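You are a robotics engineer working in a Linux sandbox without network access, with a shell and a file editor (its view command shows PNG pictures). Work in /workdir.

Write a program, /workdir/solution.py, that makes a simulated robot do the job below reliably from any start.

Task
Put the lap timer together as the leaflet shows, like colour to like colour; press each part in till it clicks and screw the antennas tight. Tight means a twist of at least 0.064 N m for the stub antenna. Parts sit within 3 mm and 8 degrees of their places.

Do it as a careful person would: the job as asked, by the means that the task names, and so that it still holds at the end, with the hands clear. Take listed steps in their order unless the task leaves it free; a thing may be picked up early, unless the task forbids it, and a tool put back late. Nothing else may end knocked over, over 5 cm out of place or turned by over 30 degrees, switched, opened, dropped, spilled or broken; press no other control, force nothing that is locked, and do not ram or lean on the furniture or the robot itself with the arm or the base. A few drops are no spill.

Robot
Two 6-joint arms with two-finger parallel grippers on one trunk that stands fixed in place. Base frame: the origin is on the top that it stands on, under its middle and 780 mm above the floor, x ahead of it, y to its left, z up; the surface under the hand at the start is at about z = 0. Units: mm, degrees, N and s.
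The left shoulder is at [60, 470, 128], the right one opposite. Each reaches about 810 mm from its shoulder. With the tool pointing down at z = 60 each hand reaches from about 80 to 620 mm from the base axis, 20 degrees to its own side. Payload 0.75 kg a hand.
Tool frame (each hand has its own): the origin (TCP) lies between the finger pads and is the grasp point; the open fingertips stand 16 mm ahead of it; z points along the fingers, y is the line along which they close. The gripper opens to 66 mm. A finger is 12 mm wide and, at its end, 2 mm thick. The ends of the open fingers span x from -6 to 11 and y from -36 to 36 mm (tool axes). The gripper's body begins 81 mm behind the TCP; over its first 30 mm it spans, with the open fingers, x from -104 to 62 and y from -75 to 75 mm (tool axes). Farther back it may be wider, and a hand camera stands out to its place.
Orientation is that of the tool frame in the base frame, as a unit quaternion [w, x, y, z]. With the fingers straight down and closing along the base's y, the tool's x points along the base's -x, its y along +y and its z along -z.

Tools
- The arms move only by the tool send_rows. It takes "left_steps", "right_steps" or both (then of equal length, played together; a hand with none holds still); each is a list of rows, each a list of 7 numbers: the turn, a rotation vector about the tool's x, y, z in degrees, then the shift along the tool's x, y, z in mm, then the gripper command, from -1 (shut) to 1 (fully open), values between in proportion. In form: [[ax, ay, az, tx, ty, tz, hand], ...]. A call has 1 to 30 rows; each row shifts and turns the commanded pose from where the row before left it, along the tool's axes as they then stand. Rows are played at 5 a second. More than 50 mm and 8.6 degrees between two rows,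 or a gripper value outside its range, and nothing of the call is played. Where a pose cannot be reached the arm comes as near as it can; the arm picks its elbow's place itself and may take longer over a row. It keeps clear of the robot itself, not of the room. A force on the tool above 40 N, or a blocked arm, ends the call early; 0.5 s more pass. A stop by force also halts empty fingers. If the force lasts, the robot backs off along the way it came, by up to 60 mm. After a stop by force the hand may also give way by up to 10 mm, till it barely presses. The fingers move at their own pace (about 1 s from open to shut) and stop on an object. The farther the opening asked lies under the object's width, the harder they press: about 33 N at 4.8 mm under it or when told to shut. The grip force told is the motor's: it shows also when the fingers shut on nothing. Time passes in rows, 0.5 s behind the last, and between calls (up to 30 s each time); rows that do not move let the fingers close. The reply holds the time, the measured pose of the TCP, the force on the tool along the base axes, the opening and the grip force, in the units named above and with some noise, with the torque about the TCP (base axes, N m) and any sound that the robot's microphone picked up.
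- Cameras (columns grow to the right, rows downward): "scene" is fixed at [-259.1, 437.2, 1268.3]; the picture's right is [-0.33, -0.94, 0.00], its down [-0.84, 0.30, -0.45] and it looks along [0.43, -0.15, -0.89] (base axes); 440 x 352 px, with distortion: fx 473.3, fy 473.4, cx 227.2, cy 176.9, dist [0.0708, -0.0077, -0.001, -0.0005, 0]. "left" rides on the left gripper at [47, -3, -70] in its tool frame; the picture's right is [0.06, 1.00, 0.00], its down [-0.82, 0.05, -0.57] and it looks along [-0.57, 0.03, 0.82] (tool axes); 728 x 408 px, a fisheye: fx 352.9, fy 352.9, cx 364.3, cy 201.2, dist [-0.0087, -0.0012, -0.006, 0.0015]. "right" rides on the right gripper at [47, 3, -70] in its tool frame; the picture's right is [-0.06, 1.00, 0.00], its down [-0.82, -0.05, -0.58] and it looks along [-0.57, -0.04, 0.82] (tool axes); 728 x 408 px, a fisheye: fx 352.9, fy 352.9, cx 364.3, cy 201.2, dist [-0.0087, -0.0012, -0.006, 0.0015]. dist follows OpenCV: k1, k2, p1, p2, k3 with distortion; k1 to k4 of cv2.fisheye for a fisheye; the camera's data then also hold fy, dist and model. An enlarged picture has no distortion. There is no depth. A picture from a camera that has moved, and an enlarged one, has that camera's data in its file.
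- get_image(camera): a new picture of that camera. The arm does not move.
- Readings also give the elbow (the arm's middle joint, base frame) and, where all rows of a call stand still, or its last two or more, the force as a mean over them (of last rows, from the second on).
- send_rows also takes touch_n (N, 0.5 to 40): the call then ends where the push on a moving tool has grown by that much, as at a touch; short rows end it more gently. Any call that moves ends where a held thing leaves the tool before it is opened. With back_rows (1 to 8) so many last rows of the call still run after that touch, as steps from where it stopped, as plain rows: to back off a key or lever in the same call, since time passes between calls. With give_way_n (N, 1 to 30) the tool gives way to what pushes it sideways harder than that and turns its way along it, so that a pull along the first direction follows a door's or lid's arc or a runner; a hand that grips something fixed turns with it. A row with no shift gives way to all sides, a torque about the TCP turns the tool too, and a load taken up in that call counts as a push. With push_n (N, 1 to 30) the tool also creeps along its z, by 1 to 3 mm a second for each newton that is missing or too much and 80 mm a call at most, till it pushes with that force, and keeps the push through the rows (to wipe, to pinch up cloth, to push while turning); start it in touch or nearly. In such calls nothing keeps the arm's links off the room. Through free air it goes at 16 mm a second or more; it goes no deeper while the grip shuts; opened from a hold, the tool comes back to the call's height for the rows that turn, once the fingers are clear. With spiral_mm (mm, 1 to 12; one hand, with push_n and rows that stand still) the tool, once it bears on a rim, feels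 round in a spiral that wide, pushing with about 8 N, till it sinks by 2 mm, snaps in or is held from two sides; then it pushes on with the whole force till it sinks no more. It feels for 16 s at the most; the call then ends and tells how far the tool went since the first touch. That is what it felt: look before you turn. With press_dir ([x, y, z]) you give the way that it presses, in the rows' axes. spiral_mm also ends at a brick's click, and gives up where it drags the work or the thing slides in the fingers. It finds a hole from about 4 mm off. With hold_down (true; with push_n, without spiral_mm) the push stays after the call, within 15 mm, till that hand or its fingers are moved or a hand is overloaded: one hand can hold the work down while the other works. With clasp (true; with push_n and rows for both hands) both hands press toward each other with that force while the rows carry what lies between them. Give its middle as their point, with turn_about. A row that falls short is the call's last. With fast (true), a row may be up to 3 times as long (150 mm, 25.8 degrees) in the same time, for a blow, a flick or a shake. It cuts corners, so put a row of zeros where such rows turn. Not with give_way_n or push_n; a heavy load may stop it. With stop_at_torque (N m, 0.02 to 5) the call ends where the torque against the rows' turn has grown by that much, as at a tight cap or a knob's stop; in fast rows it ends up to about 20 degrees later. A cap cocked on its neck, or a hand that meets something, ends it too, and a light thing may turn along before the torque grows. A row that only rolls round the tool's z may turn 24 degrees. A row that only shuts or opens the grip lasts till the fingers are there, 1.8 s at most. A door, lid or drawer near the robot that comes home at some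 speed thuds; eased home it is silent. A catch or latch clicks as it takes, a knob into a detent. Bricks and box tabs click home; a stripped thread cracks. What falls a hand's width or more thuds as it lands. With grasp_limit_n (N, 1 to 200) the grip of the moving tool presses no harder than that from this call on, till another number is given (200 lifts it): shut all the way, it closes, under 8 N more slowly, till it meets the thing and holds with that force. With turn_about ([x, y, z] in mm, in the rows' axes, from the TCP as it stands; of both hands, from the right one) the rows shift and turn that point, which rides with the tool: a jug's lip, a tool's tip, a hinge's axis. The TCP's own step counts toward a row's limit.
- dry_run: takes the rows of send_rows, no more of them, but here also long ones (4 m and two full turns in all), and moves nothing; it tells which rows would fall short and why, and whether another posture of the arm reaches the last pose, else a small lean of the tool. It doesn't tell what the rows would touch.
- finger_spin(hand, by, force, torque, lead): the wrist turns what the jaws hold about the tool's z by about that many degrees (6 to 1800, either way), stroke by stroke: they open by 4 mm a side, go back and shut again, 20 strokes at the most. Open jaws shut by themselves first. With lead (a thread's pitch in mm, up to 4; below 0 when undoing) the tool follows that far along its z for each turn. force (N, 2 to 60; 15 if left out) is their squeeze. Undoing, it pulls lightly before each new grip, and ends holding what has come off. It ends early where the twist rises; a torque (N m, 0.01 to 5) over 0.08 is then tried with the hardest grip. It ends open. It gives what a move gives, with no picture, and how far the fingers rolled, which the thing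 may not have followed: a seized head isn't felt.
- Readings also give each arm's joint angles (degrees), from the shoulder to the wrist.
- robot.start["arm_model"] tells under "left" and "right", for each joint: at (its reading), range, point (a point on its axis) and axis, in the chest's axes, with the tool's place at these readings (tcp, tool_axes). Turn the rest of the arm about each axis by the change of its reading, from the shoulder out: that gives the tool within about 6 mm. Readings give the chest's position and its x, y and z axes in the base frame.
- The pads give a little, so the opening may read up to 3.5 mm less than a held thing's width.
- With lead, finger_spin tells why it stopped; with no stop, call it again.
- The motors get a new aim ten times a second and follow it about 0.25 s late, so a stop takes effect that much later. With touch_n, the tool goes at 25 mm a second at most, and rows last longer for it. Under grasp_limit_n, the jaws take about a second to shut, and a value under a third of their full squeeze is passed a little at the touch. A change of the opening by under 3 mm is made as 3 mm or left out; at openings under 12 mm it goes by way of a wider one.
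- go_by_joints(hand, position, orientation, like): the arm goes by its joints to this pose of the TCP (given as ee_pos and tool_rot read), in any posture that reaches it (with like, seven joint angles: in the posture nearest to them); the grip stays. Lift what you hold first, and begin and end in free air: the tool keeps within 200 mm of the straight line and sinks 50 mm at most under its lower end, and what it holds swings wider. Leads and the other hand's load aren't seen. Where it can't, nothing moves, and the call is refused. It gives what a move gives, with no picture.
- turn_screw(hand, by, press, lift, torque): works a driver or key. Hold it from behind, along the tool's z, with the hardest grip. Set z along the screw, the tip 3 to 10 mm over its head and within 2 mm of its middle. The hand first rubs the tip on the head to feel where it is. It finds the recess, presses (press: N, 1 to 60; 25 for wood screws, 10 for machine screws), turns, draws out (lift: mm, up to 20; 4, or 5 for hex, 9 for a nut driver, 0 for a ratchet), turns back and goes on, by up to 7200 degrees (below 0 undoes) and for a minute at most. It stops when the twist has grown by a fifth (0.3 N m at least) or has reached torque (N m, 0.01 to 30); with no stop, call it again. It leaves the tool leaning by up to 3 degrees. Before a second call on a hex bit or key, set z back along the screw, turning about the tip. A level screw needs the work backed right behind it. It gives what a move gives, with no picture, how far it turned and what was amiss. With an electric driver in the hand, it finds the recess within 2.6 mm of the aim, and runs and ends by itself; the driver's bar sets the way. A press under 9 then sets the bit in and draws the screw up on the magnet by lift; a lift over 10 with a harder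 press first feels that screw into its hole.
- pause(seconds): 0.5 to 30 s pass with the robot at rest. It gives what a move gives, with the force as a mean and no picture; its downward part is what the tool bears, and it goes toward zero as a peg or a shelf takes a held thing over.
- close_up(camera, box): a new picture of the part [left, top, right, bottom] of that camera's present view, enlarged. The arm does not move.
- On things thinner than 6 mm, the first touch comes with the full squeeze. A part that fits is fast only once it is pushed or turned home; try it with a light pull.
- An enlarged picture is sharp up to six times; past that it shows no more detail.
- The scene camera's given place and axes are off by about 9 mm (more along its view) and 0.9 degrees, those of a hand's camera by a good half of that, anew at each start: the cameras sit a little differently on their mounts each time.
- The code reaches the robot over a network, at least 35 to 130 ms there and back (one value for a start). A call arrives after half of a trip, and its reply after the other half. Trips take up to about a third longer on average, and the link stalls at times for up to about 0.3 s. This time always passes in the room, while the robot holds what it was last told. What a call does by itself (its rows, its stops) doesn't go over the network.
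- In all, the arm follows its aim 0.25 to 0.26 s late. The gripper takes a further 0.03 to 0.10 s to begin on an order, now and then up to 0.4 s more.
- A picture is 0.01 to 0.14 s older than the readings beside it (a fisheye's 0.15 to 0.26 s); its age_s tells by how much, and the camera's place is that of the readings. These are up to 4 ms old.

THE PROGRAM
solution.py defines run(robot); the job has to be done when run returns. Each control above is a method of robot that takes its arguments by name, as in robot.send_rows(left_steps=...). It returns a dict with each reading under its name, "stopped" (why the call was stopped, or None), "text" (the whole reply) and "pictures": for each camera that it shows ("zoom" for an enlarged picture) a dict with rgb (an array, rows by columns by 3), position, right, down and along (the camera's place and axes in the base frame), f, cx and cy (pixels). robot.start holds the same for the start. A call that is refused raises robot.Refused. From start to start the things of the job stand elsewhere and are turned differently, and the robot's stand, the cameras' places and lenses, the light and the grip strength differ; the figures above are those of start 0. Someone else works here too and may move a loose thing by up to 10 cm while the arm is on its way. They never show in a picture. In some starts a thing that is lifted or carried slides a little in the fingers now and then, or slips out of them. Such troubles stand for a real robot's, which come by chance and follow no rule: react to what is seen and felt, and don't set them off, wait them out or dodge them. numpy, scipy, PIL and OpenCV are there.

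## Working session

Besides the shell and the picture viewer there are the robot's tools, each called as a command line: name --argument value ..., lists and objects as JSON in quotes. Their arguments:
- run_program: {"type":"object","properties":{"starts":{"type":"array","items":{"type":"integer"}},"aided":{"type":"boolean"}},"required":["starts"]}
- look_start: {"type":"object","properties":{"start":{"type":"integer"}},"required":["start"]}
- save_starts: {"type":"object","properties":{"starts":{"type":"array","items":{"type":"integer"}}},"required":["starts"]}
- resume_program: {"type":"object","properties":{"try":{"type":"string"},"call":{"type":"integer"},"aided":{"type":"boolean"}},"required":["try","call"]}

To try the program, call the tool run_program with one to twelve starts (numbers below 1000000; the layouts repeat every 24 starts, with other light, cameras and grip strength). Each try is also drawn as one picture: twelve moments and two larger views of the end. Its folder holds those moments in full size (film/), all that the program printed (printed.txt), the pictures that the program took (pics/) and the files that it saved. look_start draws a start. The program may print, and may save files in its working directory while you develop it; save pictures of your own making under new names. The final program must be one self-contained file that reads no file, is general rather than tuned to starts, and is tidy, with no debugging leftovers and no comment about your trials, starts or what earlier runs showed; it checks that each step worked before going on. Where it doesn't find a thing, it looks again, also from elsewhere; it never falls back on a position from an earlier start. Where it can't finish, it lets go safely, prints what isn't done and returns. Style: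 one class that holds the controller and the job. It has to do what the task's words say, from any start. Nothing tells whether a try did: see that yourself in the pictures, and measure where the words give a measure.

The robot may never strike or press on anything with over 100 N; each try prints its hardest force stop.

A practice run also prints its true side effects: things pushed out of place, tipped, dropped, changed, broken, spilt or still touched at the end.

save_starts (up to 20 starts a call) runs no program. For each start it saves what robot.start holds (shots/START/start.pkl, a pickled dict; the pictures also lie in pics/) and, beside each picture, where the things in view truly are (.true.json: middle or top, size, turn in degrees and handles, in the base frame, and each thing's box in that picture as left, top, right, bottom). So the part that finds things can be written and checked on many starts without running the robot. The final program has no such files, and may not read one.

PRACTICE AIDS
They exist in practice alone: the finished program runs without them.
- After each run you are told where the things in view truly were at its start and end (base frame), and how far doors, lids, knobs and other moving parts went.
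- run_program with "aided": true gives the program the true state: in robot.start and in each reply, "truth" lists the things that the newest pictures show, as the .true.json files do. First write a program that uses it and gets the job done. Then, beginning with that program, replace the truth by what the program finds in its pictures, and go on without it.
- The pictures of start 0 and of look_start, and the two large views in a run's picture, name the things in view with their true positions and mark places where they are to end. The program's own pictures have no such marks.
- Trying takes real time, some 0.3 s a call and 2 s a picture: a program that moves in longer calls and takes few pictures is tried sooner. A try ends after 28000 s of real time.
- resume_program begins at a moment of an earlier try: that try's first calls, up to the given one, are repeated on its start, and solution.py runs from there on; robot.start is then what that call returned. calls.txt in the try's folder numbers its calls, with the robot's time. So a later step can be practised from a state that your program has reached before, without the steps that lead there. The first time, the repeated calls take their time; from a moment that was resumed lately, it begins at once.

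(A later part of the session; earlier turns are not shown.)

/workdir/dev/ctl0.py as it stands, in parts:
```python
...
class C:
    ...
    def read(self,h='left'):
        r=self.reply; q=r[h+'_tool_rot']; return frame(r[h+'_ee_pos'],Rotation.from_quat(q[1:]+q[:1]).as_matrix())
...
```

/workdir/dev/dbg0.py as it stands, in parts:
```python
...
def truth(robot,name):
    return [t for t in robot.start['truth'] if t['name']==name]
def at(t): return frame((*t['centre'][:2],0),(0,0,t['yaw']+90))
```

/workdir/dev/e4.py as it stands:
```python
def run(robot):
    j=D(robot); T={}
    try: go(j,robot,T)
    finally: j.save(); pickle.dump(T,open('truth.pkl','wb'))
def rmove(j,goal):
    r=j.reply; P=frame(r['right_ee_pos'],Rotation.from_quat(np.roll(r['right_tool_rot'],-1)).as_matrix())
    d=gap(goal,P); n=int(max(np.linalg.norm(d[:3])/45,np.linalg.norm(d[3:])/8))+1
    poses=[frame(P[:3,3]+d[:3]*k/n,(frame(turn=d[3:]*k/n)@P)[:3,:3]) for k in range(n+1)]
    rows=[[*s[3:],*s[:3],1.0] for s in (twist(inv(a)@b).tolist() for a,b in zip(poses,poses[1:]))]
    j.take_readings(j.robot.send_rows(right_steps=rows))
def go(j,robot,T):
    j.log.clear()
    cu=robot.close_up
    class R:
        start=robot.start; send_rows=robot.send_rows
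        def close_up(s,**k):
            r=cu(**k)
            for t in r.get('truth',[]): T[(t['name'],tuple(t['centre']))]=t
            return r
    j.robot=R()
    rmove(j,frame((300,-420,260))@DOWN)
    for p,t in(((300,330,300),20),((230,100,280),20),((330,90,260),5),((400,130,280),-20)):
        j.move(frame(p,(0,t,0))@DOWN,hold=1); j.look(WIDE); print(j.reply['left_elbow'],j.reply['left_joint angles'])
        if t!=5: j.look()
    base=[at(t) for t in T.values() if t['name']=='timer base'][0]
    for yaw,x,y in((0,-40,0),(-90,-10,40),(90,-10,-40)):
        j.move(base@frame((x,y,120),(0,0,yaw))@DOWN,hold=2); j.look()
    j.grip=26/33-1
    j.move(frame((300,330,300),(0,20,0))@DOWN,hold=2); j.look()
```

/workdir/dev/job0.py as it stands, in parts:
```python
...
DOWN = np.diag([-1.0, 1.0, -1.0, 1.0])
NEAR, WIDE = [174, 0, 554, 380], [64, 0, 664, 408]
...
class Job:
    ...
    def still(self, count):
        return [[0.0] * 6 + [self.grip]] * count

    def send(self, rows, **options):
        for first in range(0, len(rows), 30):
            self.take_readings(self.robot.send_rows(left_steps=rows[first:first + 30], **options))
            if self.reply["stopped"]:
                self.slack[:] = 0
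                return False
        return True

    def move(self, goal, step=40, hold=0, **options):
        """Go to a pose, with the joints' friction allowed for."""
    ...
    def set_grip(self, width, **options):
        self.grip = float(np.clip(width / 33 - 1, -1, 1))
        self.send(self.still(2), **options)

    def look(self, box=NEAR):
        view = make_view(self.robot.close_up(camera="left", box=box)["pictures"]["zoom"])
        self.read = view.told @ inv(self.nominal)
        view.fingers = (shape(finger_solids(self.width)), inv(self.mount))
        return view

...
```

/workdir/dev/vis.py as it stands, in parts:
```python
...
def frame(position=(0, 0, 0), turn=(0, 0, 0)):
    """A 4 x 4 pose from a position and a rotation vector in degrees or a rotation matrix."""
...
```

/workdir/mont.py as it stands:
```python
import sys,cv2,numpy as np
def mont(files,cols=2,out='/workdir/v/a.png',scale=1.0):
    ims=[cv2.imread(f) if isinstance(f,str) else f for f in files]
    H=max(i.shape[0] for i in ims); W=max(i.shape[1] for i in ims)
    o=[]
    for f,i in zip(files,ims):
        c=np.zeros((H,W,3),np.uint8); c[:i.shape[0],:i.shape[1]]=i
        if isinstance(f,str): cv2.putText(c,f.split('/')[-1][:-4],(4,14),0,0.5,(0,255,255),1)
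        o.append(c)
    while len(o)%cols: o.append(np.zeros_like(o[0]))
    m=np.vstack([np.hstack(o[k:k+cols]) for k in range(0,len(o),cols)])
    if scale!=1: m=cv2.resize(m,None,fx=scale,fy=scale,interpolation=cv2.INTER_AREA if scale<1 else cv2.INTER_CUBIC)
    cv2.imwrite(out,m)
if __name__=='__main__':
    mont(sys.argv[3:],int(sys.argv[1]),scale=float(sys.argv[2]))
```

run_program --starts '[0,1,2,3,4,5,6,7,8,9,10,11]' --aided true

```text
start 0: the program crashed; ended at 0 s after 0 calls; force stops 0; side effects: none; picture: runs/014_start0/film.png
truly, at the start (base frame, mm): red receiver card middle [207.0, 48.0, 24.0], turned -91.0 degrees; yellow receiver card middle [209.0, 140.0, 24.0], turned -91.0 degrees; green receiver card middle [206.0, 2.0, 24.0], turned -91.0 degrees; blue receiver card middle [208.0, 94.0, 24.0], turned -91.0 degrees; processor card middle [254.0, 112.0, 24.0], turned -91.0 degrees; round beeper middle [148.0, -3.0, 11.0], turned 21.0 degrees; purple cell middle [345.0, 155.0, 22.0], turned 111.0 degrees; purple cell middle [166.0, 174.0, 9.0], turned -117.0 degrees; timer hood middle [314.0, 584.0, 32.0], turned 0.0 degrees; stub antenna middle [369.0, 137.0, 39.0], turned -91.0 degrees; stub antenna middle [368.0, 91.0, 39.0], turned -91.0 degrees; stub antenna middle [367.0, 45.0, 39.0], turned -91.0 degrees; stub antenna middle [366.0, -1.0, 39.0], turned -91.0 degrees; timer parts rack middle [286.0, 69.0, 10.0], turned -91.0 degrees; timer base middle [297.0, 290.0, 18.0], turned -90.0 degrees; flight battery middle [367.0, -250.0, 19.0], turned -90.0 degrees
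truly, at the end (base frame, mm): red receiver card middle [207.0, 48.0, 24.0], turned -91.0 degrees; yellow receiver card middle [209.0, 140.0, 24.0], turned -91.0 degrees; green receiver card middle [206.0, 2.0, 24.0], turned -91.0 degrees; blue receiver card middle [208.0, 94.0, 24.0], turned -91.0 degrees; processor card middle [254.0, 112.0, 24.0], turned -91.0 degrees; round beeper middle [148.0, -3.0, 11.0], turned 21.0 degrees; purple cell middle [345.0, 155.0, 22.0], turned 111.0 degrees; purple cell middle [166.0, 174.0, 9.0], turned -117.0 degrees; timer hood middle [314.0, 584.0, 32.0], turned 0.0 degrees; stub antenna middle [369.0, 137.0, 39.0], turned -91.0 degrees; stub antenna middle [368.0, 91.0, 39.0], turned -91.0 degrees; stub antenna middle [367.0, 45.0, 39.0], turned -91.0 degrees; stub antenna middle [366.0, -1.0, 39.0], turned -91.0 degrees; timer parts rack middle [286.0, 69.0, 10.0], turned -91.0 degrees; timer base middle [297.0, 290.0, 18.0], turned -90.0 degrees; flight battery middle [367.0, -250.0, 19.0], turned -90.0 degrees
Traceback (most recent call last):
  File "solution.py", line 499, in run
    try: go(j,robot,T)
         ~~^^^^^^^^^^^
  File "solution.py", line 517, in go
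    rmove(j,frame((300,-420,260))@DOWN)
    ~~~~~^^^^^^^^^^^^^^^^^^^^^^^^^^^^^^
  File "solution.py", line 506, in rmove
    j.take_readings(j.robot.send_rows(right_steps=rows))
                    ~~~~~~~~~~~~~~~~~^^^^^^^^^^^^^^^^^^
TypeError: Robot.__getattr__.<locals>.call() takes 0 positional arguments but 1 was given

start 1: the program crashed; ended at 0 s after 0 calls; force stops 0; side effects: none; picture: runs/014_start1/film.png
truly, at the start (base frame, mm): red receiver card middle [158.0, 64.0, 24.0], turned -92.0 degrees; yellow receiver card middle [160.0, 156.0, 24.0], turned -92.0 degrees; green receiver card middle [156.0, 18.0, 24.0], turned -92.0 degrees; blue receiver card middle [159.0, 110.0, 24.0], turned -92.0 degrees; processor card middle [205.0, 128.0, 24.0], turned -92.0 degrees; round beeper middle [158.0, -29.0, 11.0], turned -13.0 degrees; purple cell middle [446.0, 24.0, 9.0], turned -39.0 degrees; purple cell middle [263.0, 94.0, 22.0], turned -169.0 degrees; timer hood middle [249.0, 506.0, 32.0], turned -93.0 degrees; stub antenna middle [320.0, 152.0, 39.0], turned -92.0 degrees; stub antenna middle [319.0, 106.0, 39.0], turned -92.0 degrees; stub antenna middle [318.0, 60.0, 39.0], turned -92.0 degrees; stub antenna middle [316.0, 14.0, 39.0], turned -92.0 degrees; charger start key middle [501.0, -473.0, 42.0], slid to -0.0 (shut 0.0, open 2.0); charger mode dial middle [509.0, -534.0, 49.0], turned to 0.0 degrees (shut 0.0, open 270.0); charging tile middle [409.0, -498.0, 3.0], turned -90.0 degrees
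truly, at the end (base frame, mm): red receiver card middle [158.0, 64.0, 24.0], turned -92.0 degrees; yellow receiver card middle [160.0, 156.0, 24.0], turned -92.0 degrees; green receiver card middle [156.0, 18.0, 24.0], turned -92.0 degrees; blue receiver card middle [159.0, 110.0, 24.0], turned -92.0 degrees; processor card middle [205.0, 128.0, 24.0], turned -92.0 degrees; round beeper middle [158.0, -29.0, 11.0], turned -13.0 degrees; purple cell middle [446.0, 24.0, 9.0], turned -39.0 degrees; purple cell middle [263.0, 94.0, 22.0], turned -169.0 degrees; timer hood middle [249.0, 506.0, 32.0], turned -93.0 degrees; stub antenna middle [320.0, 152.0, 39.0], turned -92.0 degrees; stub antenna middle [319.0, 106.0, 39.0], turned -92.0 degrees; stub antenna middle [318.0, 60.0, 39.0], turned -92.0 degrees; stub antenna middle [316.0, 14.0, 39.0], turned -92.0 degrees; charger start key middle [501.0, -473.0, 42.0], slid to -0.0 (shut 0.0, open 2.0); charger mode dial middle [509.0, -534.0, 49.0], turned to 0.0 degrees (shut 0.0, open 270.0); charging tile middle [409.0, -498.0, 3.0], turned -90.0 degrees
truly, parts that move: charger start key slides from 0 (shut) to 2 (open) mm: -0 at the start, -0 to -0 on the way, -0 at the end; charger mode dial turns from 0 (shut) to 270 (open) degrees: 0 at the start, 0 to 0 on the way, 0 at the end
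Traceback (most recent call last):
  File "solution.py", line 499, in run
    try: go(j,robot,T)
         ~~^^^^^^^^^^^
  File "solution.py", line 517, in go
    rmove(j,frame((300,-420,260))@DOWN)
    ~~~~~^^^^^^^^^^^^^^^^^^^^^^^^^^^^^^
  File "solution.py", line 506, in rmove
    j.take_readings(j.robot.send_rows(right_steps=rows))
                    ~~~~~~~~~~~~~~~~~^^^^^^^^^^^^^^^^^^
TypeError: Robot.__getattr__.<locals>.call() takes 0 positional arguments but 1 was given

start 2: the program crashed; ended at 0 s after 0 calls; force stops 0; side effects: none; picture: runs/014_start2/film.png
truly, at the start (base frame, mm): red receiver card middle [184.0, 59.0, 24.0], turned -96.0 degrees; yellow receiver card middle [193.0, 151.0, 24.0], turned -96.0 degrees; green receiver card middle [179.0, 14.0, 24.0], turned -96.0 degrees; blue receiver card middle [188.0, 105.0, 24.0], turned -96.0 degrees; processor card middle [235.0, 120.0, 24.0], turned -96.0 degrees; round beeper middle [228.0, 28.0, 16.0], turned -96.0 degrees; purple cell middle [428.0, 7.0, 9.0], turned -37.0 degrees; purple cell middle [281.0, 25.0, 22.0], turned -96.0 degrees; timer hood middle [272.0, 541.0, 32.0], turned 7.0 degrees; stub antenna middle [352.0, 135.0, 39.0], turned -96.0 degrees; stub antenna middle [347.0, 89.0, 39.0], turned -96.0 degrees; stub antenna middle [343.0, 44.0, 39.0], turned -96.0 degrees; stub antenna middle [338.0, -2.0, 39.0], turned -96.0 degrees; timer base middle [297.0, 290.0, 18.0], turned -90.0 degrees; timer leaflet middle [529.0, 360.0, 133.0], turned -93.0 degrees; timer parts rack middle [264.0, 75.0, 10.0], turned -96.0 degrees
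truly, at the end (base frame, mm): red receiver card middle [184.0, 59.0, 24.0], turned -96.0 degrees; yellow receiver card middle [193.0, 151.0, 24.0], turned -96.0 degrees; green receiver card middle [179.0, 14.0, 24.0], turned -96.0 degrees; blue receiver card middle [188.0, 105.0, 24.0], turned -96.0 degrees; processor card middle [235.0, 120.0, 24.0], turned -96.0 degrees; round beeper middle [228.0, 28.0, 16.0], turned -96.0 degrees; purple cell middle [428.0, 7.0, 9.0], turned -37.0 degrees; purple cell middle [281.0, 25.0, 22.0], turned -96.0 degrees; timer hood middle [272.0, 541.0, 32.0], turned 7.0 degrees; stub antenna middle [352.0, 135.0, 39.0], turned -96.0 degrees; stub antenna middle [347.0, 89.0, 39.0], turned -96.0 degrees; stub antenna middle [343.0, 44.0, 39.0], turned -96.0 degrees; stub antenna middle [338.0, -2.0, 39.0], turned -96.0 degrees; timer base middle [297.0, 290.0, 18.0], turned -90.0 degrees; timer leaflet middle [529.0, 360.0, 133.0], turned -93.0 degrees; timer parts rack middle [264.0, 75.0, 10.0], turned -96.0 degrees
Traceback (most recent call last):
  File "solution.py", line 499, in run
    try: go(j,robot,T)
         ~~^^^^^^^^^^^
  File "solution.py", line 517, in go
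    rmove(j,frame((300,-420,260))@DOWN)
    ~~~~~^^^^^^^^^^^^^^^^^^^^^^^^^^^^^^
  File "solution.py", line 506, in rmove
    j.take_readings(j.robot.send_rows(right_steps=rows))
                    ~~~~~~~~~~~~~~~~~^^^^^^^^^^^^^^^^^^
TypeError: Robot.__getattr__.<locals>.call() takes 0 positional arguments but 1 was given

start 3: the program crashed; ended at 0 s after 0 calls; force stops 0; side effects: none; picture: runs/014_start3/film.png
truly, at the start (base frame, mm): red receiver card middle [193.0, 42.0, 24.0], turned -90.0 degrees; yellow receiver card middle [193.0, 134.0, 24.0], turned -90.0 degrees; green receiver card middle [193.0, -4.0, 24.0], turned -90.0 degrees; blue receiver card middle [193.0, 88.0, 24.0], turned -90.0 degrees; processor card middle [238.0, 107.0, 24.0], turned -90.0 degrees; round beeper middle [173.0, 225.0, 11.0], turned -142.0 degrees; purple cell middle [436.0, 25.0, 9.0], turned 46.0 degrees; purple cell middle [149.0, 311.0, 9.0], turned -76.0 degrees; timer hood middle [327.0, 485.0, 32.0], turned -167.0 degrees; stub antenna middle [353.0, 134.0, 39.0], turned -90.0 degrees; stub antenna middle [353.0, 88.0, 39.0], turned -90.0 degrees; stub antenna middle [353.0, 42.0, 39.0], turned -90.0 degrees; stub antenna middle [353.0, -4.0, 39.0], turned -90.0 degrees; timer parts rack middle [272.0, 65.0, 10.0], turned -90.0 degrees; timer base middle [297.0, 290.0, 18.0], turned -90.0 degrees; flight battery middle [367.0, -250.0, 19.0], turned -90.0 degrees
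truly, at the end (base frame, mm): red receiver card middle [193.0, 42.0, 24.0], turned -90.0 degrees; yellow receiver card middle [193.0, 134.0, 24.0], turned -90.0 degrees; green receiver card middle [193.0, -4.0, 24.0], turned -90.0 degrees; blue receiver card middle [193.0, 88.0, 24.0], turned -90.0 degrees; processor card middle [238.0, 107.0, 24.0], turned -90.0 degrees; round beeper middle [173.0, 225.0, 11.0], turned -142.0 degrees; purple cell middle [436.0, 25.0, 9.0], turned 46.0 degrees; purple cell middle [149.0, 311.0, 9.0], turned -76.0 degrees; timer hood middle [327.0, 485.0, 32.0], turned -167.0 degrees; stub antenna middle [353.0, 134.0, 39.0], turned -90.0 degrees; stub antenna middle [353.0, 88.0, 39.0], turned -90.0 degrees; stub antenna middle [353.0, 42.0, 39.0], turned -90.0 degrees; stub antenna middle [353.0, -4.0, 39.0], turned -90.0 degrees; timer parts rack middle [272.0, 65.0, 10.0], turned -90.0 degrees; timer base middle [297.0, 290.0, 18.0], turned -90.0 degrees; flight battery middle [367.0, -250.0, 19.0], turned -90.0 degrees
Traceback (most recent call last):
  File "solution.py", line 499, in run
    try: go(j,robot,T)
         ~~^^^^^^^^^^^
  File "solution.py", line 517, in go
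    rmove(j,frame((300,-420,260))@DOWN)
    ~~~~~^^^^^^^^^^^^^^^^^^^^^^^^^^^^^^
  File "solution.py", line 506, in rmove
    j.take_readings(j.robot.send_rows(right_steps=rows))
                    ~~~~~~~~~~~~~~~~~^^^^^^^^^^^^^^^^^^
TypeError: Robot.__getattr__.<locals>.call() takes 0 positional arguments but 1 was given

start 4: the program crashed; ended at 0 s after 0 calls; force stops 0; side effects: none; picture: runs/014_start4/film.png
truly, at the start (base frame, mm): red receiver card middle [193.0, 42.0, 24.0], turned -90.0 degrees; yellow receiver card middle [193.0, 134.0, 24.0], turned -90.0 degrees; green receiver card middle [193.0, -4.0, 24.0], turned -90.0 degrees; blue receiver card middle [193.0, 88.0, 24.0], turned -90.0 degrees; processor card middle [239.0, 107.0, 24.0], turned -90.0 degrees; round beeper middle [96.0, 246.0, 11.0], turned -158.0 degrees; purple cell middle [399.0, 49.0, 9.0], turned -88.0 degrees; purple cell middle [441.0, -27.0, 9.0], turned -79.0 degrees; timer hood middle [308.0, 504.0, 32.0], turned 24.0 degrees; stub antenna middle [353.0, 134.0, 39.0], turned -90.0 degrees; stub antenna middle [353.0, 88.0, 39.0], turned -90.0 degrees; stub antenna middle [353.0, 42.0, 39.0], turned -90.0 degrees; stub antenna middle [353.0, -4.0, 39.0], turned -90.0 degrees; timer leaflet middle [557.0, 376.0, 133.0], turned -97.0 degrees; timer parts rack middle [272.0, 65.0, 10.0], turned -90.0 degrees; timer base middle [297.0, 290.0, 18.0], turned -90.0 degrees
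truly, at the end (base frame, mm): red receiver card middle [193.0, 42.0, 24.0], turned -90.0 degrees; yellow receiver card middle [193.0, 134.0, 24.0], turned -90.0 degrees; green receiver card middle [193.0, -4.0, 24.0], turned -90.0 degrees; blue receiver card middle [193.0, 88.0, 24.0], turned -90.0 degrees; processor card middle [239.0, 107.0, 24.0], turned -90.0 degrees; round beeper middle [96.0, 246.0, 11.0], turned -158.0 degrees; purple cell middle [399.0, 49.0, 9.0], turned -88.0 degrees; purple cell middle [441.0, -27.0, 9.0], turned -79.0 degrees; timer hood middle [308.0, 504.0, 32.0], turned 24.0 degrees; stub antenna middle [353.0, 134.0, 39.0], turned -90.0 degrees; stub antenna middle [353.0, 88.0, 39.0], turned -90.0 degrees; stub antenna middle [353.0, 42.0, 39.0], turned -90.0 degrees; stub antenna middle [353.0, -4.0, 39.0], turned -90.0 degrees; timer leaflet middle [557.0, 376.0, 133.0], turned -97.0 degrees; timer parts rack middle [272.0, 65.0, 10.0], turned -90.0 degrees; timer base middle [297.0, 290.0, 18.0], turned -90.0 degrees
Traceback (most recent call last):
  File "solution.py", line 499, in run
    try: go(j,robot,T)
         ~~^^^^^^^^^^^
  File "solution.py", line 517, in go
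    rmove(j,frame((300,-420,260))@DOWN)
    ~~~~~^^^^^^^^^^^^^^^^^^^^^^^^^^^^^^
  File "solution.py", line 506, in rmove
    j.take_readings(j.robot.send_rows(right_steps=rows))
                    ~~~~~~~~~~~~~~~~~^^^^^^^^^^^^^^^^^^
TypeError: Robot.__getattr__.<locals>.call() takes 0 positional arguments but 1 was given

start 5: the program crashed; ended at 0 s after 0 calls; force stops 0; side effects: none; picture: runs/014_start5/film.png
truly, at the start (base frame, mm): red receiver card middle [243.0, 60.0, 24.0], turned -94.0 degrees; yellow receiver card middle [250.0, 152.0, 24.0], turned -94.0 degrees; green receiver card middle [240.0, 15.0, 24.0], turned -94.0 degrees; blue receiver card middle [247.0, 106.0, 24.0], turned -94.0 degrees; processor card middle [293.0, 122.0, 24.0], turned -94.0 degrees; round beeper middle [222.0, 279.0, 11.0], turned 138.0 degrees; purple cell middle [438.0, 0.0, 9.0], turned 72.0 degrees; purple cell middle [199.0, 160.0, 9.0], turned 62.0 degrees; timer hood middle [285.0, 488.0, 32.0], turned 145.0 degrees; stub antenna middle [409.0, 141.0, 39.0], turned -94.0 degrees; stub antenna middle [406.0, 95.0, 39.0], turned -94.0 degrees; stub antenna middle [403.0, 49.0, 39.0], turned -94.0 degrees; stub antenna middle [400.0, 3.0, 39.0], turned -94.0 degrees; timer base middle [347.0, 290.0, 18.0], turned -90.0 degrees; timer parts rack middle [323.0, 78.0, 10.0], turned -94.0 degrees; timer leaflet middle [590.0, 302.0, 133.0], turned -87.0 degrees
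truly, at the end (base frame, mm): red receiver card middle [243.0, 60.0, 24.0], turned -94.0 degrees; yellow receiver card middle [250.0, 152.0, 24.0], turned -94.0 degrees; green receiver card middle [240.0, 15.0, 24.0], turned -94.0 degrees; blue receiver card middle [247.0, 106.0, 24.0], turned -94.0 degrees; processor card middle [293.0, 122.0, 24.0], turned -94.0 degrees; round beeper middle [222.0, 279.0, 11.0], turned 138.0 degrees; purple cell middle [438.0, 0.0, 9.0], turned 72.0 degrees; purple cell middle [199.0, 160.0, 9.0], turned 62.0 degrees; timer hood middle [285.0, 488.0, 32.0], turned 145.0 degrees; stub antenna middle [409.0, 141.0, 39.0], turned -94.0 degrees; stub antenna middle [406.0, 95.0, 39.0], turned -94.0 degrees; stub antenna middle [403.0, 49.0, 39.0], turned -94.0 degrees; stub antenna middle [400.0, 3.0, 39.0], turned -94.0 degrees; timer base middle [347.0, 290.0, 18.0], turned -90.0 degrees; timer parts rack middle [323.0, 78.0, 10.0], turned -94.0 degrees; timer leaflet middle [590.0, 302.0, 133.0], turned -87.0 degrees
Traceback (most recent call last):
  File "solution.py", line 499, in run
    try: go(j,robot,T)
         ~~^^^^^^^^^^^
  File "solution.py", line 517, in go
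    rmove(j,frame((300,-420,260))@DOWN)
    ~~~~~^^^^^^^^^^^^^^^^^^^^^^^^^^^^^^
  File "solution.py", line 506, in rmove
    j.take_readings(j.robot.send_rows(right_steps=rows))
                    ~~~~~~~~~~~~~~~~~^^^^^^^^^^^^^^^^^^
TypeError: Robot.__getattr__.<locals>.call() takes 0 positional arguments but 1 was given

start 6: the program crashed; ended at 0 s after 0 calls; force stops 0; side effects: none; picture: runs/014_start6/film.png
truly, at the start (base frame, mm): red receiver card middle [193.0, 42.0, 24.0], turned -90.0 degrees; yellow receiver card middle [193.0, 134.0, 24.0], turned -90.0 degrees; green receiver card middle [193.0, -4.0, 24.0], turned -90.0 degrees; blue receiver card middle [193.0, 88.0, 24.0], turned -90.0 degrees; processor card middle [238.0, 107.0, 24.0], turned -90.0 degrees; round beeper middle [249.0, 186.0, 11.0], turned -178.0 degrees; purple cell middle [177.0, 202.0, 9.0], turned 113.0 degrees; purple cell middle [147.0, 70.0, 9.0], turned -113.0 degrees; timer hood middle [232.0, 498.0, 32.0], turned 94.0 degrees; stub antenna middle [353.0, 134.0, 39.0], turned -90.0 degrees; stub antenna middle [353.0, 88.0, 39.0], turned -90.0 degrees; stub antenna middle [353.0, 42.0, 39.0], turned -90.0 degrees; stub antenna middle [353.0, -4.0, 39.0], turned -90.0 degrees; charger start key middle [501.0, -473.0, 42.0], slid to -0.0 (shut 0.0, open 2.0); charger mode dial middle [509.0, -534.0, 49.0], turned to 0.0 degrees (shut 0.0, open 270.0); orange battery's plug middle [541.0, -534.0, 66.0], turned -90.0 degrees
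truly, at the end (base frame, mm): red receiver card middle [193.0, 42.0, 24.0], turned -90.0 degrees; yellow receiver card middle [193.0, 134.0, 24.0], turned -90.0 degrees; green receiver card middle [193.0, -4.0, 24.0], turned -90.0 degrees; blue receiver card middle [193.0, 88.0, 24.0], turned -90.0 degrees; processor card middle [238.0, 107.0, 24.0], turned -90.0 degrees; round beeper middle [249.0, 186.0, 11.0], turned -178.0 degrees; purple cell middle [177.0, 202.0, 9.0], turned 113.0 degrees; purple cell middle [147.0, 70.0, 9.0], turned -113.0 degrees; timer hood middle [232.0, 498.0, 32.0], turned 94.0 degrees; stub antenna middle [353.0, 134.0, 39.0], turned -90.0 degrees; stub antenna middle [353.0, 88.0, 39.0], turned -90.0 degrees; stub antenna middle [353.0, 42.0, 39.0], turned -90.0 degrees; stub antenna middle [353.0, -4.0, 39.0], turned -90.0 degrees; charger start key middle [501.0, -473.0, 42.0], slid to -0.0 (shut 0.0, open 2.0); charger mode dial middle [509.0, -534.0, 49.0], turned to 0.0 degrees (shut 0.0, open 270.0); orange battery's plug middle [541.0, -534.0, 66.0], turned -90.0 degrees
truly, parts that move: charger start key slides from 0 (shut) to 2 (open) mm: -0 at the start, -0 to -0 on the way, -0 at the end; charger mode dial turns from 0 (shut) to 270 (open) degrees: 0 at the start, 0 to 0 on the way, 0 at the end
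Traceback (most recent call last):
  File "solution.py", line 499, in run
    try: go(j,robot,T)
         ~~^^^^^^^^^^^
  File "solution.py", line 517, in go
    rmove(j,frame((300,-420,260))@DOWN)
    ~~~~~^^^^^^^^^^^^^^^^^^^^^^^^^^^^^^
  File "solution.py", line 506, in rmove
    j.take_readings(j.robot.send_rows(right_steps=rows))
                    ~~~~~~~~~~~~~~~~~^^^^^^^^^^^^^^^^^^
TypeError: Robot.__getattr__.<locals>.call() takes 0 positional arguments but 1 was given

start 7: the program crashed; ended at 0 s after 0 calls; force stops 0; side effects: none; picture: runs/014_start7/film.png
truly, at the start (base frame, mm): red receiver card middle [156.0, 67.0, 24.0], turned -94.0 degrees; yellow receiver card middle [162.0, 159.0, 24.0], turned -94.0 degrees; green receiver card middle [153.0, 21.0, 24.0], turned -94.0 degrees; blue receiver card middle [159.0, 113.0, 24.0], turned -94.0 degrees; processor card middle [205.0, 129.0, 24.0], turned -94.0 degrees; round beeper middle [422.0, 69.0, 11.0], turned -178.0 degrees; purple cell middle [158.0, 318.0, 9.0], turned 110.0 degrees; purple cell middle [397.0, 136.0, 9.0], turned -101.0 degrees; timer hood middle [254.0, 513.0, 32.0], turned -79.0 degrees; stub antenna middle [321.0, 149.0, 39.0], turned -94.0 degrees; stub antenna middle [318.0, 103.0, 39.0], turned -94.0 degrees; stub antenna middle [316.0, 57.0, 39.0], turned -94.0 degrees; stub antenna middle [313.0, 11.0, 39.0], turned -94.0 degrees; timer parts rack middle [236.0, 85.0, 10.0], turned -94.0 degrees; flight battery middle [367.0, -250.0, 19.0], turned -90.0 degrees; timer base middle [297.0, 290.0, 18.0], turned -90.0 degrees
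truly, at the end (base frame, mm): red receiver card middle [156.0, 67.0, 24.0], turned -94.0 degrees; yellow receiver card middle [162.0, 159.0, 24.0], turned -94.0 degrees; green receiver card middle [153.0, 21.0, 24.0], turned -94.0 degrees; blue receiver card middle [159.0, 113.0, 24.0], turned -94.0 degrees; processor card middle [205.0, 129.0, 24.0], turned -94.0 degrees; round beeper middle [422.0, 69.0, 11.0], turned -178.0 degrees; purple cell middle [158.0, 318.0, 9.0], turned 110.0 degrees; purple cell middle [397.0, 136.0, 9.0], turned -101.0 degrees; timer hood middle [254.0, 513.0, 32.0], turned -79.0 degrees; stub antenna middle [321.0, 149.0, 39.0], turned -94.0 degrees; stub antenna middle [318.0, 103.0, 39.0], turned -94.0 degrees; stub antenna middle [316.0, 57.0, 39.0], turned -94.0 degrees; stub antenna middle [313.0, 11.0, 39.0], turned -94.0 degrees; timer parts rack middle [236.0, 85.0, 10.0], turned -94.0 degrees; flight battery middle [367.0, -250.0, 19.0], turned -90.0 degrees; timer base middle [297.0, 290.0, 18.0], turned -90.0 degrees
Traceback (most recent call last):
  File "solution.py", line 499, in run
    try: go(j,robot,T)
         ~~^^^^^^^^^^^
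  File "solution.py", line 517, in go
    rmove(j,frame((300,-420,260))@DOWN)
    ~~~~~^^^^^^^^^^^^^^^^^^^^^^^^^^^^^^
  File "solution.py", line 506, in rmove
    j.take_readings(j.robot.send_rows(right_steps=rows))
                    ~~~~~~~~~~~~~~~~~^^^^^^^^^^^^^^^^^^
TypeError: Robot.__getattr__.<locals>.call() takes 0 positional arguments but 1 was given

start 8: the program crashed; ended at 0 s after 0 calls; force stops 0; side effects: none; picture: runs/014_start8/film.png
truly, at the start (base frame, mm): red receiver card middle [193.0, 42.0, 24.0], turned -90.0 degrees; yellow receiver card middle [193.0, 134.0, 24.0], turned -90.0 degrees; green receiver card middle [193.0, -4.0, 24.0], turned -90.0 degrees; blue receiver card middle [193.0, 88.0, 24.0], turned -90.0 degrees; processor card middle [238.0, 107.0, 24.0], turned -90.0 degrees; round beeper middle [240.0, 15.0, 16.0], turned -90.0 degrees; purple cell middle [186.0, 178.0, 9.0], turned -175.0 degrees; purple cell middle [152.0, 8.0, 9.0], turned 78.0 degrees; timer hood middle [332.0, 549.0, 32.0], turned 82.0 degrees; stub antenna middle [353.0, 134.0, 39.0], turned -90.0 degrees; stub antenna middle [353.0, 88.0, 39.0], turned -90.0 degrees; stub antenna middle [353.0, 42.0, 39.0], turned -90.0 degrees; stub antenna middle [353.0, -4.0, 39.0], turned -90.0 degrees; charger start key middle [501.0, -473.0, 42.0], slid to -0.0 (shut 0.0, open 2.0); charger mode dial middle [509.0, -534.0, 49.0], turned to 0.0 degrees (shut 0.0, open 270.0); charging tile middle [409.0, -498.0, 3.0], turned -90.0 degrees
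truly, at the end (base frame, mm): red receiver card middle [193.0, 42.0, 24.0], turned -90.0 degrees; yellow receiver card middle [193.0, 134.0, 24.0], turned -90.0 degrees; green receiver card middle [193.0, -4.0, 24.0], turned -90.0 degrees; blue receiver card middle [193.0, 88.0, 24.0], turned -90.0 degrees; processor card middle [238.0, 107.0, 24.0], turned -90.0 degrees; round beeper middle [240.0, 15.0, 16.0], turned -90.0 degrees; purple cell middle [186.0, 178.0, 9.0], turned -175.0 degrees; purple cell middle [152.0, 8.0, 9.0], turned 78.0 degrees; timer hood middle [332.0, 549.0, 32.0], turned 82.0 degrees; stub antenna middle [353.0, 134.0, 39.0], turned -90.0 degrees; stub antenna middle [353.0, 88.0, 39.0], turned -90.0 degrees; stub antenna middle [353.0, 42.0, 39.0], turned -90.0 degrees; stub antenna middle [353.0, -4.0, 39.0], turned -90.0 degrees; charger start key middle [501.0, -473.0, 42.0], slid to -0.0 (shut 0.0, open 2.0); charger mode dial middle [509.0, -534.0, 49.0], turned to 0.0 degrees (shut 0.0, open 270.0); charging tile middle [409.0, -498.0, 3.0], turned -90.0 degrees
truly, parts that move: charger start key slides from 0 (shut) to 2 (open) mm: -0 at the start, -0 to -0 on the way, -0 at the end; charger mode dial turns from 0 (shut) to 270 (open) degrees: 0 at the start, 0 to 0 on the way, 0 at the end
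Traceback (most recent call last):
  File "solution.py", line 499, in run
    try: go(j,robot,T)
         ~~^^^^^^^^^^^
  File "solution.py", line 517, in go
    rmove(j,frame((300,-420,260))@DOWN)
    ~~~~~^^^^^^^^^^^^^^^^^^^^^^^^^^^^^^
  File "solution.py", line 506, in rmove
    j.take_readings(j.robot.send_rows(right_steps=rows))
                    ~~~~~~~~~~~~~~~~~^^^^^^^^^^^^^^^^^^
TypeError: Robot.__getattr__.<locals>.call() takes 0 positional arguments but 1 was given

start 9: the program crashed; ended at 0 s after 0 calls; force stops 0; side effects: none; picture: runs/014_start9/film.png
truly, at the start (base frame, mm): red receiver card middle [206.0, 44.0, 24.0], turned -88.0 degrees; yellow receiver card middle [202.0, 136.0, 24.0], turned -88.0 degrees; green receiver card middle [208.0, -2.0, 24.0], turned -88.0 degrees; blue receiver card middle [204.0, 90.0, 24.0], turned -88.0 degrees; processor card middle [249.0, 111.0, 24.0], turned -88.0 degrees; round beeper middle [165.0, 247.0, 11.0], turned 121.0 degrees; purple cell middle [446.0, 8.0, 9.0], turned -175.0 degrees; purple cell middle [355.0, -36.0, 9.0], turned 1.0 degrees; timer hood middle [307.0, 544.0, 32.0], turned -105.0 degrees; stub antenna middle [362.0, 143.0, 39.0], turned -88.0 degrees; stub antenna middle [364.0, 97.0, 39.0], turned -88.0 degrees; stub antenna middle [366.0, 51.0, 39.0], turned -88.0 degrees; stub antenna middle [368.0, 5.0, 39.0], turned -88.0 degrees; timer parts rack middle [284.0, 71.0, 10.0], turned -88.0 degrees; flight battery middle [367.0, -250.0, 19.0], turned -90.0 degrees; anticlockwise spare propeller middle [482.0, -191.0, 4.0], turned -90.0 degrees
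truly, at the end (base frame, mm): red receiver card middle [206.0, 44.0, 24.0], turned -88.0 degrees; yellow receiver card middle [202.0, 136.0, 24.0], turned -88.0 degrees; green receiver card middle [208.0, -2.0, 24.0], turned -88.0 degrees; blue receiver card middle [204.0, 90.0, 24.0], turned -88.0 degrees; processor card middle [249.0, 111.0, 24.0], turned -88.0 degrees; round beeper middle [165.0, 247.0, 11.0], turned 121.0 degrees; purple cell middle [446.0, 8.0, 9.0], turned -175.0 degrees; purple cell middle [355.0, -36.0, 9.0], turned 1.0 degrees; timer hood middle [307.0, 544.0, 32.0], turned -105.0 degrees; stub antenna middle [362.0, 143.0, 39.0], turned -88.0 degrees; stub antenna middle [364.0, 97.0, 39.0], turned -88.0 degrees; stub antenna middle [366.0, 51.0, 39.0], turned -88.0 degrees; stub antenna middle [368.0, 5.0, 39.0], turned -88.0 degrees; timer parts rack middle [284.0, 71.0, 10.0], turned -88.0 degrees; flight battery middle [367.0, -250.0, 19.0], turned -90.0 degrees; anticlockwise spare propeller middle [482.0, -191.0, 4.0], turned -90.0 degrees
Traceback (most recent call last):
  File "solution.py", line 499, in run
    try: go(j,robot,T)
         ~~^^^^^^^^^^^
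  File "solution.py", line 517, in go
    rmove(j,frame((300,-420,260))@DOWN)
    ~~~~~^^^^^^^^^^^^^^^^^^^^^^^^^^^^^^
  File "solution.py", line 506, in rmove
    j.take_readings(j.robot.send_rows(right_steps=rows))
                    ~~~~~~~~~~~~~~~~~^^^^^^^^^^^^^^^^^^
TypeError: Robot.__getattr__.<locals>.call() takes 0 positional arguments but 1 was given

start 10: the program crashed; ended at 0 s after 0 calls; force stops 0; side effects: none; picture: runs/014_start10/film.png
truly, at the start (base frame, mm): red receiver card middle [210.0, 62.0, 24.0], turned -96.0 degrees; yellow receiver card middle [220.0, 154.0, 24.0], turned -96.0 degrees; green receiver card middle [206.0, 17.0, 24.0], turned -96.0 degrees; blue receiver card middle [215.0, 108.0, 24.0], turned -96.0 degrees; processor card middle [262.0, 123.0, 24.0], turned -96.0 degrees; round beeper middle [155.0, 71.0, 11.0], turned -9.0 degrees; purple cell middle [163.0, 259.0, 9.0], turned 156.0 degrees; purple cell middle [307.0, 28.0, 22.0], turned -96.0 degrees; timer hood middle [290.0, 527.0, 32.0], turned -117.0 degrees; stub antenna middle [379.0, 138.0, 39.0], turned -96.0 degrees; stub antenna middle [374.0, 92.0, 39.0], turned -96.0 degrees; stub antenna middle [370.0, 47.0, 39.0], turned -96.0 degrees; stub antenna middle [365.0, 1.0, 39.0], turned -96.0 degrees; charger start key middle [501.0, -473.0, 42.0], slid to -0.0 (shut 0.0, open 2.0); charger mode dial middle [509.0, -534.0, 49.0], turned to 0.0 degrees (shut 0.0, open 270.0); charging tile middle [409.0, -498.0, 3.0], turned -90.0 degrees
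truly, at the end (base frame, mm): red receiver card middle [210.0, 62.0, 24.0], turned -96.0 degrees; yellow receiver card middle [220.0, 154.0, 24.0], turned -96.0 degrees; green receiver card middle [206.0, 17.0, 24.0], turned -96.0 degrees; blue receiver card middle [215.0, 108.0, 24.0], turned -96.0 degrees; processor card middle [262.0, 123.0, 24.0], turned -96.0 degrees; round beeper middle [155.0, 71.0, 11.0], turned -9.0 degrees; purple cell middle [163.0, 259.0, 9.0], turned 156.0 degrees; purple cell middle [307.0, 28.0, 22.0], turned -96.0 degrees; timer hood middle [290.0, 527.0, 32.0], turned -117.0 degrees; stub antenna middle [379.0, 138.0, 39.0], turned -96.0 degrees; stub antenna middle [374.0, 92.0, 39.0], turned -96.0 degrees; stub antenna middle [370.0, 47.0, 39.0], turned -96.0 degrees; stub antenna middle [365.0, 1.0, 39.0], turned -96.0 degrees; charger start key middle [501.0, -473.0, 42.0], slid to -0.0 (shut 0.0, open 2.0); charger mode dial middle [509.0, -534.0, 49.0], turned to 0.0 degrees (shut 0.0, open 270.0); charging tile middle [409.0, -498.0, 3.0], turned -90.0 degrees
truly, parts that move: charger start key slides from 0 (shut) to 2 (open) mm: -0 at the start, -0 to -0 on the way, -0 at the end; charger mode dial turns from 0 (shut) to 270 (open) degrees: 0 at the start, 0 to 0 on the way, 0 at the end
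Traceback (most recent call last):
  File "solution.py", line 499, in run
    try: go(j,robot,T)
         ~~^^^^^^^^^^^
  File "solution.py", line 517, in go
    rmove(j,frame((300,-420,260))@DOWN)
    ~~~~~^^^^^^^^^^^^^^^^^^^^^^^^^^^^^^
  File "solution.py", line 506, in rmove
    j.take_readings(j.robot.send_rows(right_steps=rows))
                    ~~~~~~~~~~~~~~~~~^^^^^^^^^^^^^^^^^^
TypeError: Robot.__getattr__.<locals>.call() takes 0 positional arguments but 1 was given

start 11: the program crashed; ended at 0 s after 0 calls; force stops 0; side effects: none; picture: runs/014_start11/film.png
truly, at the start (base frame, mm): red receiver card middle [222.0, 67.0, 24.0], turned -92.0 degrees; yellow receiver card middle [226.0, 159.0, 24.0], turned -92.0 degrees; green receiver card middle [220.0, 21.0, 24.0], turned -92.0 degrees; blue receiver card middle [224.0, 113.0, 24.0], turned -92.0 degrees; processor card middle [270.0, 130.0, 24.0], turned -92.0 degrees; round beeper middle [170.0, 61.0, 11.0], turned -95.0 degrees; purple cell middle [451.0, 11.0, 9.0], turned -57.0 degrees; purple cell middle [156.0, 208.0, 9.0], turned -58.0 degrees; timer hood middle [313.0, 517.0, 32.0], turned -116.0 degrees; stub antenna middle [386.0, 153.0, 39.0], turned -92.0 degrees; stub antenna middle [384.0, 107.0, 39.0], turned -92.0 degrees; stub antenna middle [382.0, 61.0, 39.0], turned -92.0 degrees; stub antenna middle [380.0, 15.0, 39.0], turned -92.0 degrees; timer parts rack middle [301.0, 87.0, 10.0], turned -92.0 degrees; timer base middle [297.0, 290.0, 18.0], turned -90.0 degrees; flight battery middle [367.0, -250.0, 19.0], turned -90.0 degrees
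truly, at the end (base frame, mm): red receiver card middle [222.0, 67.0, 24.0], turned -92.0 degrees; yellow receiver card middle [226.0, 159.0, 24.0], turned -92.0 degrees; green receiver card middle [220.0, 21.0, 24.0], turned -92.0 degrees; blue receiver card middle [224.0, 113.0, 24.0], turned -92.0 degrees; processor card middle [270.0, 130.0, 24.0], turned -92.0 degrees; round beeper middle [170.0, 61.0, 11.0], turned -95.0 degrees; purple cell middle [451.0, 11.0, 9.0], turned -57.0 degrees; purple cell middle [156.0, 208.0, 9.0], turned -58.0 degrees; timer hood middle [313.0, 517.0, 32.0], turned -116.0 degrees; stub antenna middle [386.0, 153.0, 39.0], turned -92.0 degrees; stub antenna middle [384.0, 107.0, 39.0], turned -92.0 degrees; stub antenna middle [382.0, 61.0, 39.0], turned -92.0 degrees; stub antenna middle [380.0, 15.0, 39.0], turned -92.0 degrees; timer parts rack middle [301.0, 87.0, 10.0], turned -92.0 degrees; timer base middle [297.0, 290.0, 18.0], turned -90.0 degrees; flight battery middle [367.0, -250.0, 19.0], turned -90.0 degrees
Traceback (most recent call last):
  File "solution.py", line 499, in run
    try: go(j,robot,T)
         ~~^^^^^^^^^^^
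  File "solution.py", line 517, in go
    rmove(j,frame((300,-420,260))@DOWN)
    ~~~~~^^^^^^^^^^^^^^^^^^^^^^^^^^^^^^
  File "solution.py", line 506, in rmove
    j.take_readings(j.robot.send_rows(right_steps=rows))
                    ~~~~~~~~~~~~~~~~~^^^^^^^^^^^^^^^^^^
TypeError: Robot.__getattr__.<locals>.call() takes 0 positional arguments but 1 was given
```

```bash
cd /workdir/dev && sed -i 's/send_rows=robot.send_rows/send_rows=staticmethod(robot.send_rows)/; s/; print(j.reply\[.left_elbow.\],j.reply\[.left_joint angles.\])//' e4.py && cat vis.py models.py job0.py dbg0.py e4.py > ../solution.py; rm -rf ../runs/014_*
```

```text
(no output)
```

run_program --starts '[22]' --aided true

```text
start 22: the program crashed; ended at 10 s after 12 calls; force stops 0; side effects: none; picture: runs/015_start22/film.png
truly, at the start (base frame, mm): red receiver card middle [261.0, 65.0, 24.0], turned -92.0 degrees; yellow receiver card middle [264.0, 157.0, 24.0], turned -92.0 degrees; green receiver card middle [259.0, 19.0, 24.0], turned -92.0 degrees; blue receiver card middle [263.0, 111.0, 24.0], turned -92.0 degrees; processor card middle [309.0, 128.0, 24.0], turned -92.0 degrees; round beeper middle [564.0, 86.0, 11.0], turned -19.0 degrees; purple cell middle [335.0, 413.0, 9.0], turned -33.0 degrees; purple cell middle [199.0, 109.0, 9.0], turned 79.0 degrees; timer hood middle [325.0, 532.0, 32.0], turned -179.0 degrees; stub antenna middle [424.0, 150.0, 39.0], turned -92.0 degrees; stub antenna middle [422.0, 104.0, 39.0], turned -92.0 degrees; stub antenna middle [420.0, 58.0, 39.0], turned -92.0 degrees; stub antenna middle [418.0, 12.0, 39.0], turned -92.0 degrees; timer parts rack middle [340.0, 85.0, 10.0], turned -92.0 degrees; timer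 base middle [347.0, 290.0, 18.0], turned -90.0 degrees; timer leaflet middle [595.0, 366.0, 133.0], turned -91.0 degrees
truly, at the end (base frame, mm): red receiver card middle [261.0, 65.0, 24.0], turned -92.0 degrees; yellow receiver card middle [264.0, 157.0, 24.0], turned -92.0 degrees; green receiver card middle [259.0, 19.0, 24.0], turned -92.0 degrees; blue receiver card middle [263.0, 111.0, 24.0], turned -92.0 degrees; processor card middle [309.0, 128.0, 24.0], turned -92.0 degrees; round beeper middle [564.0, 86.0, 11.0], turned -19.0 degrees; purple cell middle [335.0, 413.0, 9.0], turned -33.0 degrees; purple cell middle [199.0, 109.0, 9.0], turned 79.0 degrees; timer hood middle [325.0, 532.0, 32.0], turned -179.0 degrees; stub antenna middle [424.0, 150.0, 39.0], turned -92.0 degrees; stub antenna middle [422.0, 104.0, 39.0], turned -92.0 degrees; stub antenna middle [420.0, 58.0, 39.0], turned -92.0 degrees; stub antenna middle [418.0, 12.0, 39.0], turned -92.0 degrees; spare motor middle [361.0, -453.0, 20.0], turned -35.0 degrees; spare motor middle [355.0, -497.0, 20.0], turned -110.0 degrees; spare arm middle [289.0, -505.0, 5.0], turned -90.0 degrees
Traceback (most recent call last):
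  File "solution.py", line 499, in run
    try: go(j,robot,T)
         ~~^^^^^^^^^^^
  File "solution.py", line 521, in go
    base=[at(t) for t in T.values() if t['name']=='timer base'][0]
         ~~~~~~~~~~~~~~~~~~~~~~~~~~~~~~~~~~~~~~~~~~~~~~~~~~~~~~^^^
IndexError: list index out of range
```

```bash
cd /workdir; R=$(ls -d runs/*_start22); python3 mont.py 4 0.5 $R/p000.png $R/p002.png $R/p004.png $R/p005.png
```

```text
(no output)
```

View /workdir/v/a.png

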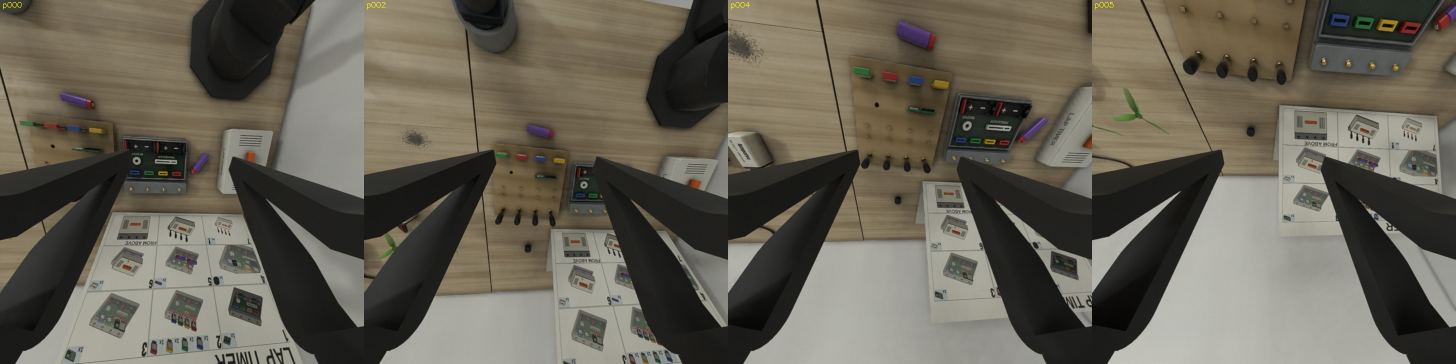

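```bash
cd /workdir/dev && python3 - <<'E'
s=open('e4.py').read()
s=s[:s.index('def go(')]+'''def go(j,robot,T):
    import time; t0=time.time()
    rmove(j,frame((300,-420,260))@DOWN)
    for p,t in(((370,400,260),10),((220,170,250),15),((350,90,260),10),((410,130,260),-15)):
        j.move(frame(p,(0,t,0))@DOWN,hold=1); j.look(WIDE)
        if p[0] in(370,220): j.look()
        if p[0]==370:
            j.set_grip(26); j.send(j.still(3)); j.look(); j.grip=1.0
    base=([at(t) for t in truth(robot,'timer base')]+[frame((297,290,0))])[0]
    for yaw,x,y in((0,-40,0),(-90,-10,40),(90,-10,-40)):
        j.move(base@frame((x,y,120),(0,0,yaw))@DOWN,hold=2); j.look()
'''
s=s.replace("; pickle.dump(T,open('truth.pkl','wb'))","")
open('e4.py','w').write(s)
E
cat vis.py models.py job0.py dbg0.py e4.py > ../solution.py
```

```text
(no output)
```

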